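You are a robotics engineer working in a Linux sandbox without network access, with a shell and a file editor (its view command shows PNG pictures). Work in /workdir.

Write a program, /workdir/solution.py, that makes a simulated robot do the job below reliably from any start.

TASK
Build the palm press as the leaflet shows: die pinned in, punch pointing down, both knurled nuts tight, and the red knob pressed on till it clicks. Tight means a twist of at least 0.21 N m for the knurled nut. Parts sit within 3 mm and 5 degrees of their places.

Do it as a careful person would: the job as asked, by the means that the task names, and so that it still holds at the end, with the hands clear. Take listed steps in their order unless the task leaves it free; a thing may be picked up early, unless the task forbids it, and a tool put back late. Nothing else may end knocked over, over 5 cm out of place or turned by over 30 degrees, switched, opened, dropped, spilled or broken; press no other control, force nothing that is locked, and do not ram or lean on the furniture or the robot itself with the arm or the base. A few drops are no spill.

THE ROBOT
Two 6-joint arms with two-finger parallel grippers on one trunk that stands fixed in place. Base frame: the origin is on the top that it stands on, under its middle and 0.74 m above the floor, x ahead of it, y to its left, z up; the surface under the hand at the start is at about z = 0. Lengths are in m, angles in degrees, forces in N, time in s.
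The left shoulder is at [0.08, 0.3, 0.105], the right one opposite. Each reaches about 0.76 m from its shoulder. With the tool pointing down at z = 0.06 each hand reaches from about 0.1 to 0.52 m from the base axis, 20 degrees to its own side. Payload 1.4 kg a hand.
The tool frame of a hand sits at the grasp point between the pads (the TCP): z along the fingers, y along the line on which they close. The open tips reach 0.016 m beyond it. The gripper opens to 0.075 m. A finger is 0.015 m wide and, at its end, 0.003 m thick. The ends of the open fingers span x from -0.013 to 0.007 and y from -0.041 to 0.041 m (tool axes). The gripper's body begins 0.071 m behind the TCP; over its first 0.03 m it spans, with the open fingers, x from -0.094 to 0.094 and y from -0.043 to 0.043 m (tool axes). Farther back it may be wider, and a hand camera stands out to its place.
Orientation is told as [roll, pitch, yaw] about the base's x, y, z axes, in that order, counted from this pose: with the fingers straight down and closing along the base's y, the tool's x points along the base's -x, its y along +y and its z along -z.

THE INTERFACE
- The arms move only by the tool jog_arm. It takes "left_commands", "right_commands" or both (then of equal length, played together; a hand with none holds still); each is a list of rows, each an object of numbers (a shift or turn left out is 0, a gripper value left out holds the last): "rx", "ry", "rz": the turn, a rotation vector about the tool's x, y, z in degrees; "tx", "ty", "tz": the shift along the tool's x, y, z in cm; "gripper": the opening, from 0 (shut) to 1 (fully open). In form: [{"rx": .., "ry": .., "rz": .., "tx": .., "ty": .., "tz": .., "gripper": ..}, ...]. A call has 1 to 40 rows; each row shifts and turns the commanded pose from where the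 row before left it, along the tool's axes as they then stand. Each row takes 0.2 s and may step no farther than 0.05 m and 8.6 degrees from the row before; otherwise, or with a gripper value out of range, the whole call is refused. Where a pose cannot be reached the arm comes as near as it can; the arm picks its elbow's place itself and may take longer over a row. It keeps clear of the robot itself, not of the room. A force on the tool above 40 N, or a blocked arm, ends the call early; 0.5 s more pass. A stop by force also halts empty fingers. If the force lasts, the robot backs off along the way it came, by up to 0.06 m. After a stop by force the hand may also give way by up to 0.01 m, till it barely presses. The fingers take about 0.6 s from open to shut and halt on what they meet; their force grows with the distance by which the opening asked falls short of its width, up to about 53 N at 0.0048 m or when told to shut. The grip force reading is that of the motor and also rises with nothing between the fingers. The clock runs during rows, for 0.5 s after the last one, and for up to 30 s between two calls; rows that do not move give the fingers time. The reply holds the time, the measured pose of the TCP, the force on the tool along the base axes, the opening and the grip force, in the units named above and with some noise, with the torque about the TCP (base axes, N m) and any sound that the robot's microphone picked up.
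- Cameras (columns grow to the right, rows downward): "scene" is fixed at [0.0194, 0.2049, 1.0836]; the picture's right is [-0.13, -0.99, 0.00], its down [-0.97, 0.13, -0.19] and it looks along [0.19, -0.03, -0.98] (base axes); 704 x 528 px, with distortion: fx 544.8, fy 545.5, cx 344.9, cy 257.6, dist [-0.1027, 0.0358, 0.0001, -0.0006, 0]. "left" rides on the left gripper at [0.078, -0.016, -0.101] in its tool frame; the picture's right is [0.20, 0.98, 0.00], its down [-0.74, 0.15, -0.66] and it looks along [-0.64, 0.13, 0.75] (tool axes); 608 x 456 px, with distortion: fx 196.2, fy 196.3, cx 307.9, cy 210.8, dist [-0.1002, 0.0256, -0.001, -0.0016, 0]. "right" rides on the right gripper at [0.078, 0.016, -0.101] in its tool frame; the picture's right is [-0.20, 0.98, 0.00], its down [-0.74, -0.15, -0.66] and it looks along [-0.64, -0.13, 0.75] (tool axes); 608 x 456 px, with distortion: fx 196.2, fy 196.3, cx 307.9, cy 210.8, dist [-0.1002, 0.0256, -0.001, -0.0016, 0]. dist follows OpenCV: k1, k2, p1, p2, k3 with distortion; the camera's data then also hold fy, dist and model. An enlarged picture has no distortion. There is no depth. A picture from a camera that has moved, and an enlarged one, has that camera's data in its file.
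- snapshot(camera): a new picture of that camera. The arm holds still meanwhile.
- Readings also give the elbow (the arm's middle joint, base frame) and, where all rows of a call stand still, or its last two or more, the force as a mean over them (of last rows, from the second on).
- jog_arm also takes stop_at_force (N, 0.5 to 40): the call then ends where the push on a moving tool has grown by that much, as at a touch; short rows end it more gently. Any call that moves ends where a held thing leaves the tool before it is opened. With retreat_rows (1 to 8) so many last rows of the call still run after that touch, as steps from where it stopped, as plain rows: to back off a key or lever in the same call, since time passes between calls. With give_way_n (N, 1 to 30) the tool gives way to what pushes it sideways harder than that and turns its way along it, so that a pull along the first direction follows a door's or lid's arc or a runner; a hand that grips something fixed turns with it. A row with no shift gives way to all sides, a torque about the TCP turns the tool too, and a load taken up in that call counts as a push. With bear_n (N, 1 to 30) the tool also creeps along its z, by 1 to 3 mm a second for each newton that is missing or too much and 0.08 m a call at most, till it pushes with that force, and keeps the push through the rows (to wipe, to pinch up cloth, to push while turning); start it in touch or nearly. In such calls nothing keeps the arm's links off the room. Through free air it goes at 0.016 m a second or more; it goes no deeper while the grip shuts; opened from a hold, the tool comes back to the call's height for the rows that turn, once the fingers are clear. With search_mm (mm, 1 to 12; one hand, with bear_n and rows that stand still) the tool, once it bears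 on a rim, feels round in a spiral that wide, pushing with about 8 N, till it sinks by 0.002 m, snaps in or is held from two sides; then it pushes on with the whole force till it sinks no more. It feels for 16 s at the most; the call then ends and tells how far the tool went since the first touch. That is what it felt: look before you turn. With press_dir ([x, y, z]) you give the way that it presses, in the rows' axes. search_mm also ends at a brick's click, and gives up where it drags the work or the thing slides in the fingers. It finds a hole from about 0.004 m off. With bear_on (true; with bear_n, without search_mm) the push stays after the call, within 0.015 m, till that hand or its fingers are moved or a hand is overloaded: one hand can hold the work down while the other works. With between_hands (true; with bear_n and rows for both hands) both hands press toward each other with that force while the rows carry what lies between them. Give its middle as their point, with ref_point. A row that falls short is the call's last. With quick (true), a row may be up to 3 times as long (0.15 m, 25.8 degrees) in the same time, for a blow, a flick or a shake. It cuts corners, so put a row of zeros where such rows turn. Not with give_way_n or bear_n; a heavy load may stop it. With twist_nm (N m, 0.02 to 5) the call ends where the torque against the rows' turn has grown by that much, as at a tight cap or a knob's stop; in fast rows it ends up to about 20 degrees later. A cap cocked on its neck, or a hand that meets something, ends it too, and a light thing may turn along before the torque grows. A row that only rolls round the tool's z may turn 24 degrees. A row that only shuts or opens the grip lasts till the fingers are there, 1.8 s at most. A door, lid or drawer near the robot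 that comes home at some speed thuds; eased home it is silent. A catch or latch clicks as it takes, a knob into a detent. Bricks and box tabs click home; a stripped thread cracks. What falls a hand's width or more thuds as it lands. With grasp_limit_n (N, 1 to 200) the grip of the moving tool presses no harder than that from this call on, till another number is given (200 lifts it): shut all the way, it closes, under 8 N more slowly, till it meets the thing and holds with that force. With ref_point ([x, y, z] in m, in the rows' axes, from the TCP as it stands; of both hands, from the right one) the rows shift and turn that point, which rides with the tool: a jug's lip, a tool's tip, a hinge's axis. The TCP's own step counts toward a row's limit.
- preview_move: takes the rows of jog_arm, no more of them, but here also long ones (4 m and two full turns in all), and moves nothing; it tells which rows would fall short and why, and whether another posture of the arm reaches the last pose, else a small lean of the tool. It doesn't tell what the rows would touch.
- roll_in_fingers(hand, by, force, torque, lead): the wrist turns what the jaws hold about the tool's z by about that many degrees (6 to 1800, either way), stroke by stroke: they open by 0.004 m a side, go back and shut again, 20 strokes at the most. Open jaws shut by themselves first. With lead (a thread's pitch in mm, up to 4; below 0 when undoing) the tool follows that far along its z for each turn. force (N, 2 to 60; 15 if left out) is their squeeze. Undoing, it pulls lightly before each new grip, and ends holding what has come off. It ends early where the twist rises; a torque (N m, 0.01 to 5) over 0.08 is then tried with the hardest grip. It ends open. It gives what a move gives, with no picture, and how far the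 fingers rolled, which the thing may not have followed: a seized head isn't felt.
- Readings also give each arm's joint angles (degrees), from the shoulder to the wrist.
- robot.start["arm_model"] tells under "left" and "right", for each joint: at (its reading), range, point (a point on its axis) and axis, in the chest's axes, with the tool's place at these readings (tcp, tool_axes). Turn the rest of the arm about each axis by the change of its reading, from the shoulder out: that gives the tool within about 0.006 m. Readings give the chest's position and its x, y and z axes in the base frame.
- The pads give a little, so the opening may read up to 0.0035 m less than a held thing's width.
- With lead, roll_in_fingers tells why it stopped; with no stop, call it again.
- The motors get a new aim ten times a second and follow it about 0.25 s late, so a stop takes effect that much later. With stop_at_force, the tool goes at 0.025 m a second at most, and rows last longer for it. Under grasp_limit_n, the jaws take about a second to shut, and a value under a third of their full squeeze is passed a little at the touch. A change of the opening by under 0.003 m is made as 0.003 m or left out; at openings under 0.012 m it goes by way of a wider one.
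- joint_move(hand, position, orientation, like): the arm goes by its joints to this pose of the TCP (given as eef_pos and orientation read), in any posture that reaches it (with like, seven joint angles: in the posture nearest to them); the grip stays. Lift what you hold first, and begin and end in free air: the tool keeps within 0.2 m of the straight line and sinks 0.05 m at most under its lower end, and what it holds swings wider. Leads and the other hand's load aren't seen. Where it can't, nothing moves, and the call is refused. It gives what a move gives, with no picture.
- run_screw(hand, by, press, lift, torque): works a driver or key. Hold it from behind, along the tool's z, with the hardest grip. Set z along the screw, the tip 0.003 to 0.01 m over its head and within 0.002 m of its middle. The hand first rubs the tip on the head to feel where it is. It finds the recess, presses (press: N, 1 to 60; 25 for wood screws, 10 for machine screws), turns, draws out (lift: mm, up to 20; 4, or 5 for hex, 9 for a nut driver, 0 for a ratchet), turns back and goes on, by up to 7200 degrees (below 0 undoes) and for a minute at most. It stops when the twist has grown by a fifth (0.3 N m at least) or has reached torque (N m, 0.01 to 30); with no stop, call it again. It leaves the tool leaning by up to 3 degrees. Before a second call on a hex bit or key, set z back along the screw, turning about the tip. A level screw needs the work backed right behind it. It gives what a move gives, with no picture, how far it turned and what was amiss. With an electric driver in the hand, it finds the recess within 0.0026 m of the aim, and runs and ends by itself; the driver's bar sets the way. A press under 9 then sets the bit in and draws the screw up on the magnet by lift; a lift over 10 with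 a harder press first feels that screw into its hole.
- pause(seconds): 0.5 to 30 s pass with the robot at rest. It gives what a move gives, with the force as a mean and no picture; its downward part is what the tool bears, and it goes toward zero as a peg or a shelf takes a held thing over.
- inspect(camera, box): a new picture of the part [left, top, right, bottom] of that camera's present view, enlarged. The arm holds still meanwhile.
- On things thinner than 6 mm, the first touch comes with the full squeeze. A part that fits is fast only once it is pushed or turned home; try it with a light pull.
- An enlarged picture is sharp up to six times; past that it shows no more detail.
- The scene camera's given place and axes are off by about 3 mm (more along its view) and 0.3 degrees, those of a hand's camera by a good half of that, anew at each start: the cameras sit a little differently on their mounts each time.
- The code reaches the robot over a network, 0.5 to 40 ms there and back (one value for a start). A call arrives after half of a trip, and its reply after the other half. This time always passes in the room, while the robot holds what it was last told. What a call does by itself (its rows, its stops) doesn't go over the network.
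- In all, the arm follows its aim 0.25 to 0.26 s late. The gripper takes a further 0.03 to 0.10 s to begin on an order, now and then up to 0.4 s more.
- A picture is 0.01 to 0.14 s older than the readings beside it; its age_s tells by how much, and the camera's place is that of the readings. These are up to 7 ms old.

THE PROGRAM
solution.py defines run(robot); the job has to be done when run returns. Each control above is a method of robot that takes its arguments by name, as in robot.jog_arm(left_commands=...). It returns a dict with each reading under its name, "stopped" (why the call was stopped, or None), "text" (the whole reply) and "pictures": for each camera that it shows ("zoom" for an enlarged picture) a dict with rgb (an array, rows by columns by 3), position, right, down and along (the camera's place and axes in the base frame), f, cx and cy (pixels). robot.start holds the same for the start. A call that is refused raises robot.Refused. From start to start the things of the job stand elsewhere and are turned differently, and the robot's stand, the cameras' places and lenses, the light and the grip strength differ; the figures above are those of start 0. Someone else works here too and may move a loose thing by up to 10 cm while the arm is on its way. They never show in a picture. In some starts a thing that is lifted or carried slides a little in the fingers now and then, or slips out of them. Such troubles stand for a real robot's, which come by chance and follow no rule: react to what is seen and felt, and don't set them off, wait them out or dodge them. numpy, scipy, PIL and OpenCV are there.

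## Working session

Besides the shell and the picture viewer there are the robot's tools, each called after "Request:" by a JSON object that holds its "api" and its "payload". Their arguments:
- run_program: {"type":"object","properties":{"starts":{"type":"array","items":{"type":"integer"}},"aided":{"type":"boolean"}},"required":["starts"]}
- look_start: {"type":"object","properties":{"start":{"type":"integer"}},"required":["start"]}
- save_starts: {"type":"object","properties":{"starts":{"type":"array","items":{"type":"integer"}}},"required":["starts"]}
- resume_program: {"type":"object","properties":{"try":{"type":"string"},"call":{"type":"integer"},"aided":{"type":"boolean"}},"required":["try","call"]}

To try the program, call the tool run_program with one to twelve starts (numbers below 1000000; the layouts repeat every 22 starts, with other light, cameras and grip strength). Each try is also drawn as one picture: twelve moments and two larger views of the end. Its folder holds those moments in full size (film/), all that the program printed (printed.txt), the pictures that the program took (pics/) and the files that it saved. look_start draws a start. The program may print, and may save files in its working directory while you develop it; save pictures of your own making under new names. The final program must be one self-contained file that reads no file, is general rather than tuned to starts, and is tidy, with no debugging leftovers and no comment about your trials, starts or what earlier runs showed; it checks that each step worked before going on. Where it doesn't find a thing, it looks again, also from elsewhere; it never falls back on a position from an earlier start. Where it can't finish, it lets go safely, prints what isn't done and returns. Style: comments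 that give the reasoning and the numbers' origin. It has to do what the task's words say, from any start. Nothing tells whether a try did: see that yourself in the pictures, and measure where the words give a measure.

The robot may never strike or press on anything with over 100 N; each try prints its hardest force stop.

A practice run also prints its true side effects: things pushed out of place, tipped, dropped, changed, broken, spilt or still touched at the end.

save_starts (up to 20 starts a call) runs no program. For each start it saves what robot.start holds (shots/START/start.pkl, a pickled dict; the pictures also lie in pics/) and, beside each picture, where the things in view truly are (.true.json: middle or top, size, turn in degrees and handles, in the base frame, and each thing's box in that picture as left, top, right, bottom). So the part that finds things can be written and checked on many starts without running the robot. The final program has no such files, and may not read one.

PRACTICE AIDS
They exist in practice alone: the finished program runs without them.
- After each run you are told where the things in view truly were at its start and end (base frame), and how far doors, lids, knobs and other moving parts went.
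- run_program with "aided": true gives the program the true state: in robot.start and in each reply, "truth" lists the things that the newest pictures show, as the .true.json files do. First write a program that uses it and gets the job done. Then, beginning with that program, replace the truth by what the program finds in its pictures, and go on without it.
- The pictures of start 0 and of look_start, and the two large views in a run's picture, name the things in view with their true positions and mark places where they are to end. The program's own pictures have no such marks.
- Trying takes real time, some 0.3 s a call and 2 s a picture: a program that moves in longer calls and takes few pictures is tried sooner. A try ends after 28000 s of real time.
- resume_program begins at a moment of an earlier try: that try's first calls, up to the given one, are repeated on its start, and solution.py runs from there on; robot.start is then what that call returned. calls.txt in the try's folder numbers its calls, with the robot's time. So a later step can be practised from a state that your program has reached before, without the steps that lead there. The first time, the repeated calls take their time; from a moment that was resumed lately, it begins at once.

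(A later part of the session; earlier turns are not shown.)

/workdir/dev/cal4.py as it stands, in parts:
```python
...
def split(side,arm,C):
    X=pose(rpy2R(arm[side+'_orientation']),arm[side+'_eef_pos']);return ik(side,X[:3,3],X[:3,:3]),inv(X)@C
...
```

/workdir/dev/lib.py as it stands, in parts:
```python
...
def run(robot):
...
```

```bash
cd /workdir/dev; cat > o_last.py <<'E'
import sys,os,subprocess
files=[]
for s in sys.argv[2:]:
    f='/workdir/runs/055_start'+s+'/pics'
    fs=sorted((x for x in os.listdir(f) if x.endswith('.png')),key=lambda x:int(x.split('_')[0]))
    print(s,fs[-14:])
    files+=[f+'/'+x for x in fs[-4:]]
subprocess.run(['python3','mont.py',sys.argv[1],'4','380',*files])
E
python3 o_last.py /workdir/view/a.png 197 199 200 203 206 207; grep -n "click" src/80_fastening.py
```

```text
197 ['907_zoom.png', '917_zoom.png', '918_zoom.png', '939_zoom.png', '940_zoom.png', '942_zoom.png', '944_zoom.png', '949_zoom.png', '953_zoom.png', '954_zoom.png', '958_zoom.png', '959_zoom.png', '982_zoom.png', '983_zoom.png']
199 ['1099_zoom.png', '1110_zoom.png', '1111_zoom.png', '1120_zoom.png', '1121_zoom.png', '1123_zoom.png', '1125_zoom.png', '1134_zoom.png', '1137_zoom.png', '1138_zoom.png', '1141_zoom.png', '1142_zoom.png', '1164_zoom.png', '1165_zoom.png']
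200 ['891_zoom.png', '900_zoom.png', '901_zoom.png', '911_zoom.png', '912_zoom.png', '915_zoom.png', '917_zoom.png', '928_zoom.png', '932_zoom.png', '933_zoom.png', '937_zoom.png', '938_zoom.png', '958_zoom.png', '959_zoom.png']
203 ['987_zoom.png', '1001_zoom.png', '1002_zoom.png', '1016_zoom.png', '1017_zoom.png', '1019_zoom.png', '1021_zoom.png', '1026_zoom.png', '1029_zoom.png', '1030_zoom.png', '1034_zoom.png', '1035_zoom.png', '1049_zoom.png', '1050_zoom.png']
206 ['907_zoom.png', '914_zoom.png', '915_zoom.png', '923_zoom.png', '924_zoom.png', '928_zoom.png', '930_zoom.png', '935_zoom.png', '938_zoom.png', '939_zoom.png', '942_zoom.png', '943_zoom.png', '968_zoom.png', '969_zoom.png']
207 ['965_zoom.png', '972_zoom.png', '973_zoom.png', '985_zoom.png', '986_zoom.png', '988_zoom.png', '990_zoom.png', '995_zoom.png', '999_zoom.png', '1000_zoom.png', '1003_zoom.png', '1004_zoom.png', '1019_zoom.png', '1020_zoom.png']
196:    """Slip the held knob over the rod's tip and press, harder by 3 N a step, till it clicks."""
200:    while force < 28 and not {"snap", "click"} & set(arm.sounds[heard:]):
209:    if not {"snap", "click"} & set(arm.sounds[heard:]):
210:        raise Trouble("the knob does not click")
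```

View /workdir/view/a.png

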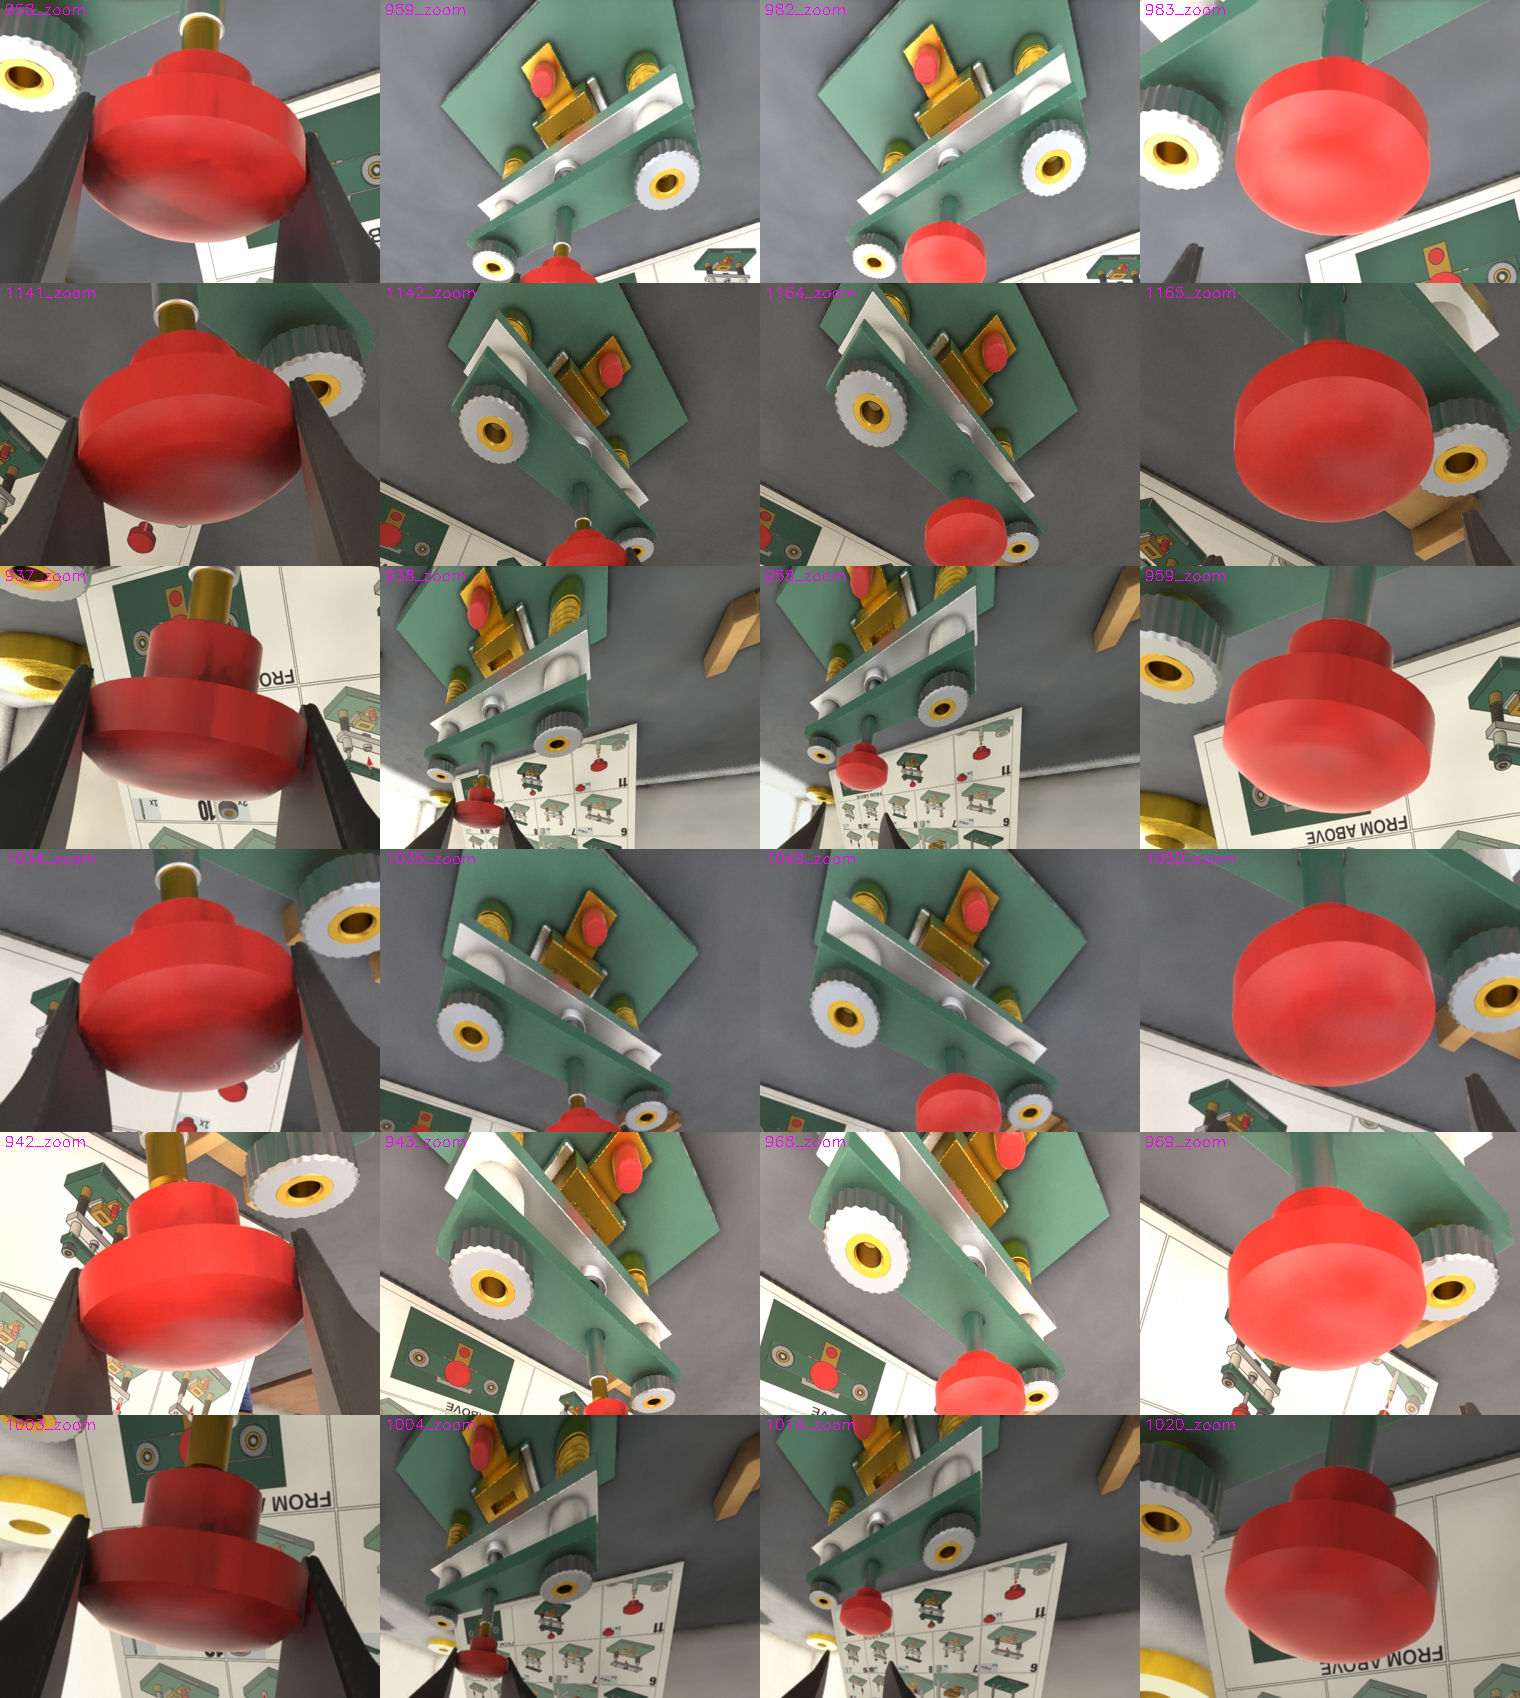

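```bash
cd /workdir; cmp solution.py dev/final_055.txt && cmp solution.py runs/055_start207/solution.py && echo same; python3 -m py_compile solution.py && echo compiles; sed -n 1,32p solution.py; grep -n -i "truth\|trial\|debug\|pickle\|imwrite\|open(\|earlier run\|# DEV" solution.py; grep -n "print(" solution.py
```

```text
same
compiles
"""Builds the palm press in the order of its leaflet.

The arms' readings are some millimetres and degrees off, while the parts have about one millimetre
of play. So the program goes by pictures, to which it fits the edges of simple solids:

1. It finds the press base, and learns each arm's errors from eight views of it.
2. It looks the table over with the hands' cameras till it knows where each part lies.
3. For each part it plans a grip, measures the part on the table and again in the fingers, measures
   the hand against the base, and lowers the part while it feels for resistance.
4. A picture has to show the part in its place, a nut has to bear the twist, and the knob has to
   click. After any trouble it looks afresh and tries that step again.

Lengths are in metres and angles in radians, but the sizes of solids are written in millimetres.
A pose is a 4 by 4 matrix in the robot's base frame.
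"""
import contextlib
import functools
import itertools
import re

import cv2
import numpy as np
from scipy.ndimage import percentile_filter
from scipy.optimize import least_squares
from scipy.spatial import ConvexHull
from scipy.spatial.transform import Rotation

MM = 0.001
DEG = np.pi / 180
UP = np.array([0.0, 0.0, 1.0])


2583:                print(f"The nut is tight: it bore {borne:.2f} N m.")
2623:            print(f"Trouble with the {NUT.name}: {trouble}.")
2843:            print(f"Trouble with the {seat.kind.name}: {error}.")
2860:            print(f"The {arm.side} arm stays where it is: {trouble}.")
2871:        print("The press is built.")
2873:        print(f"Stopped: {trouble}. Not built in: {', '.join(left)}.")
```

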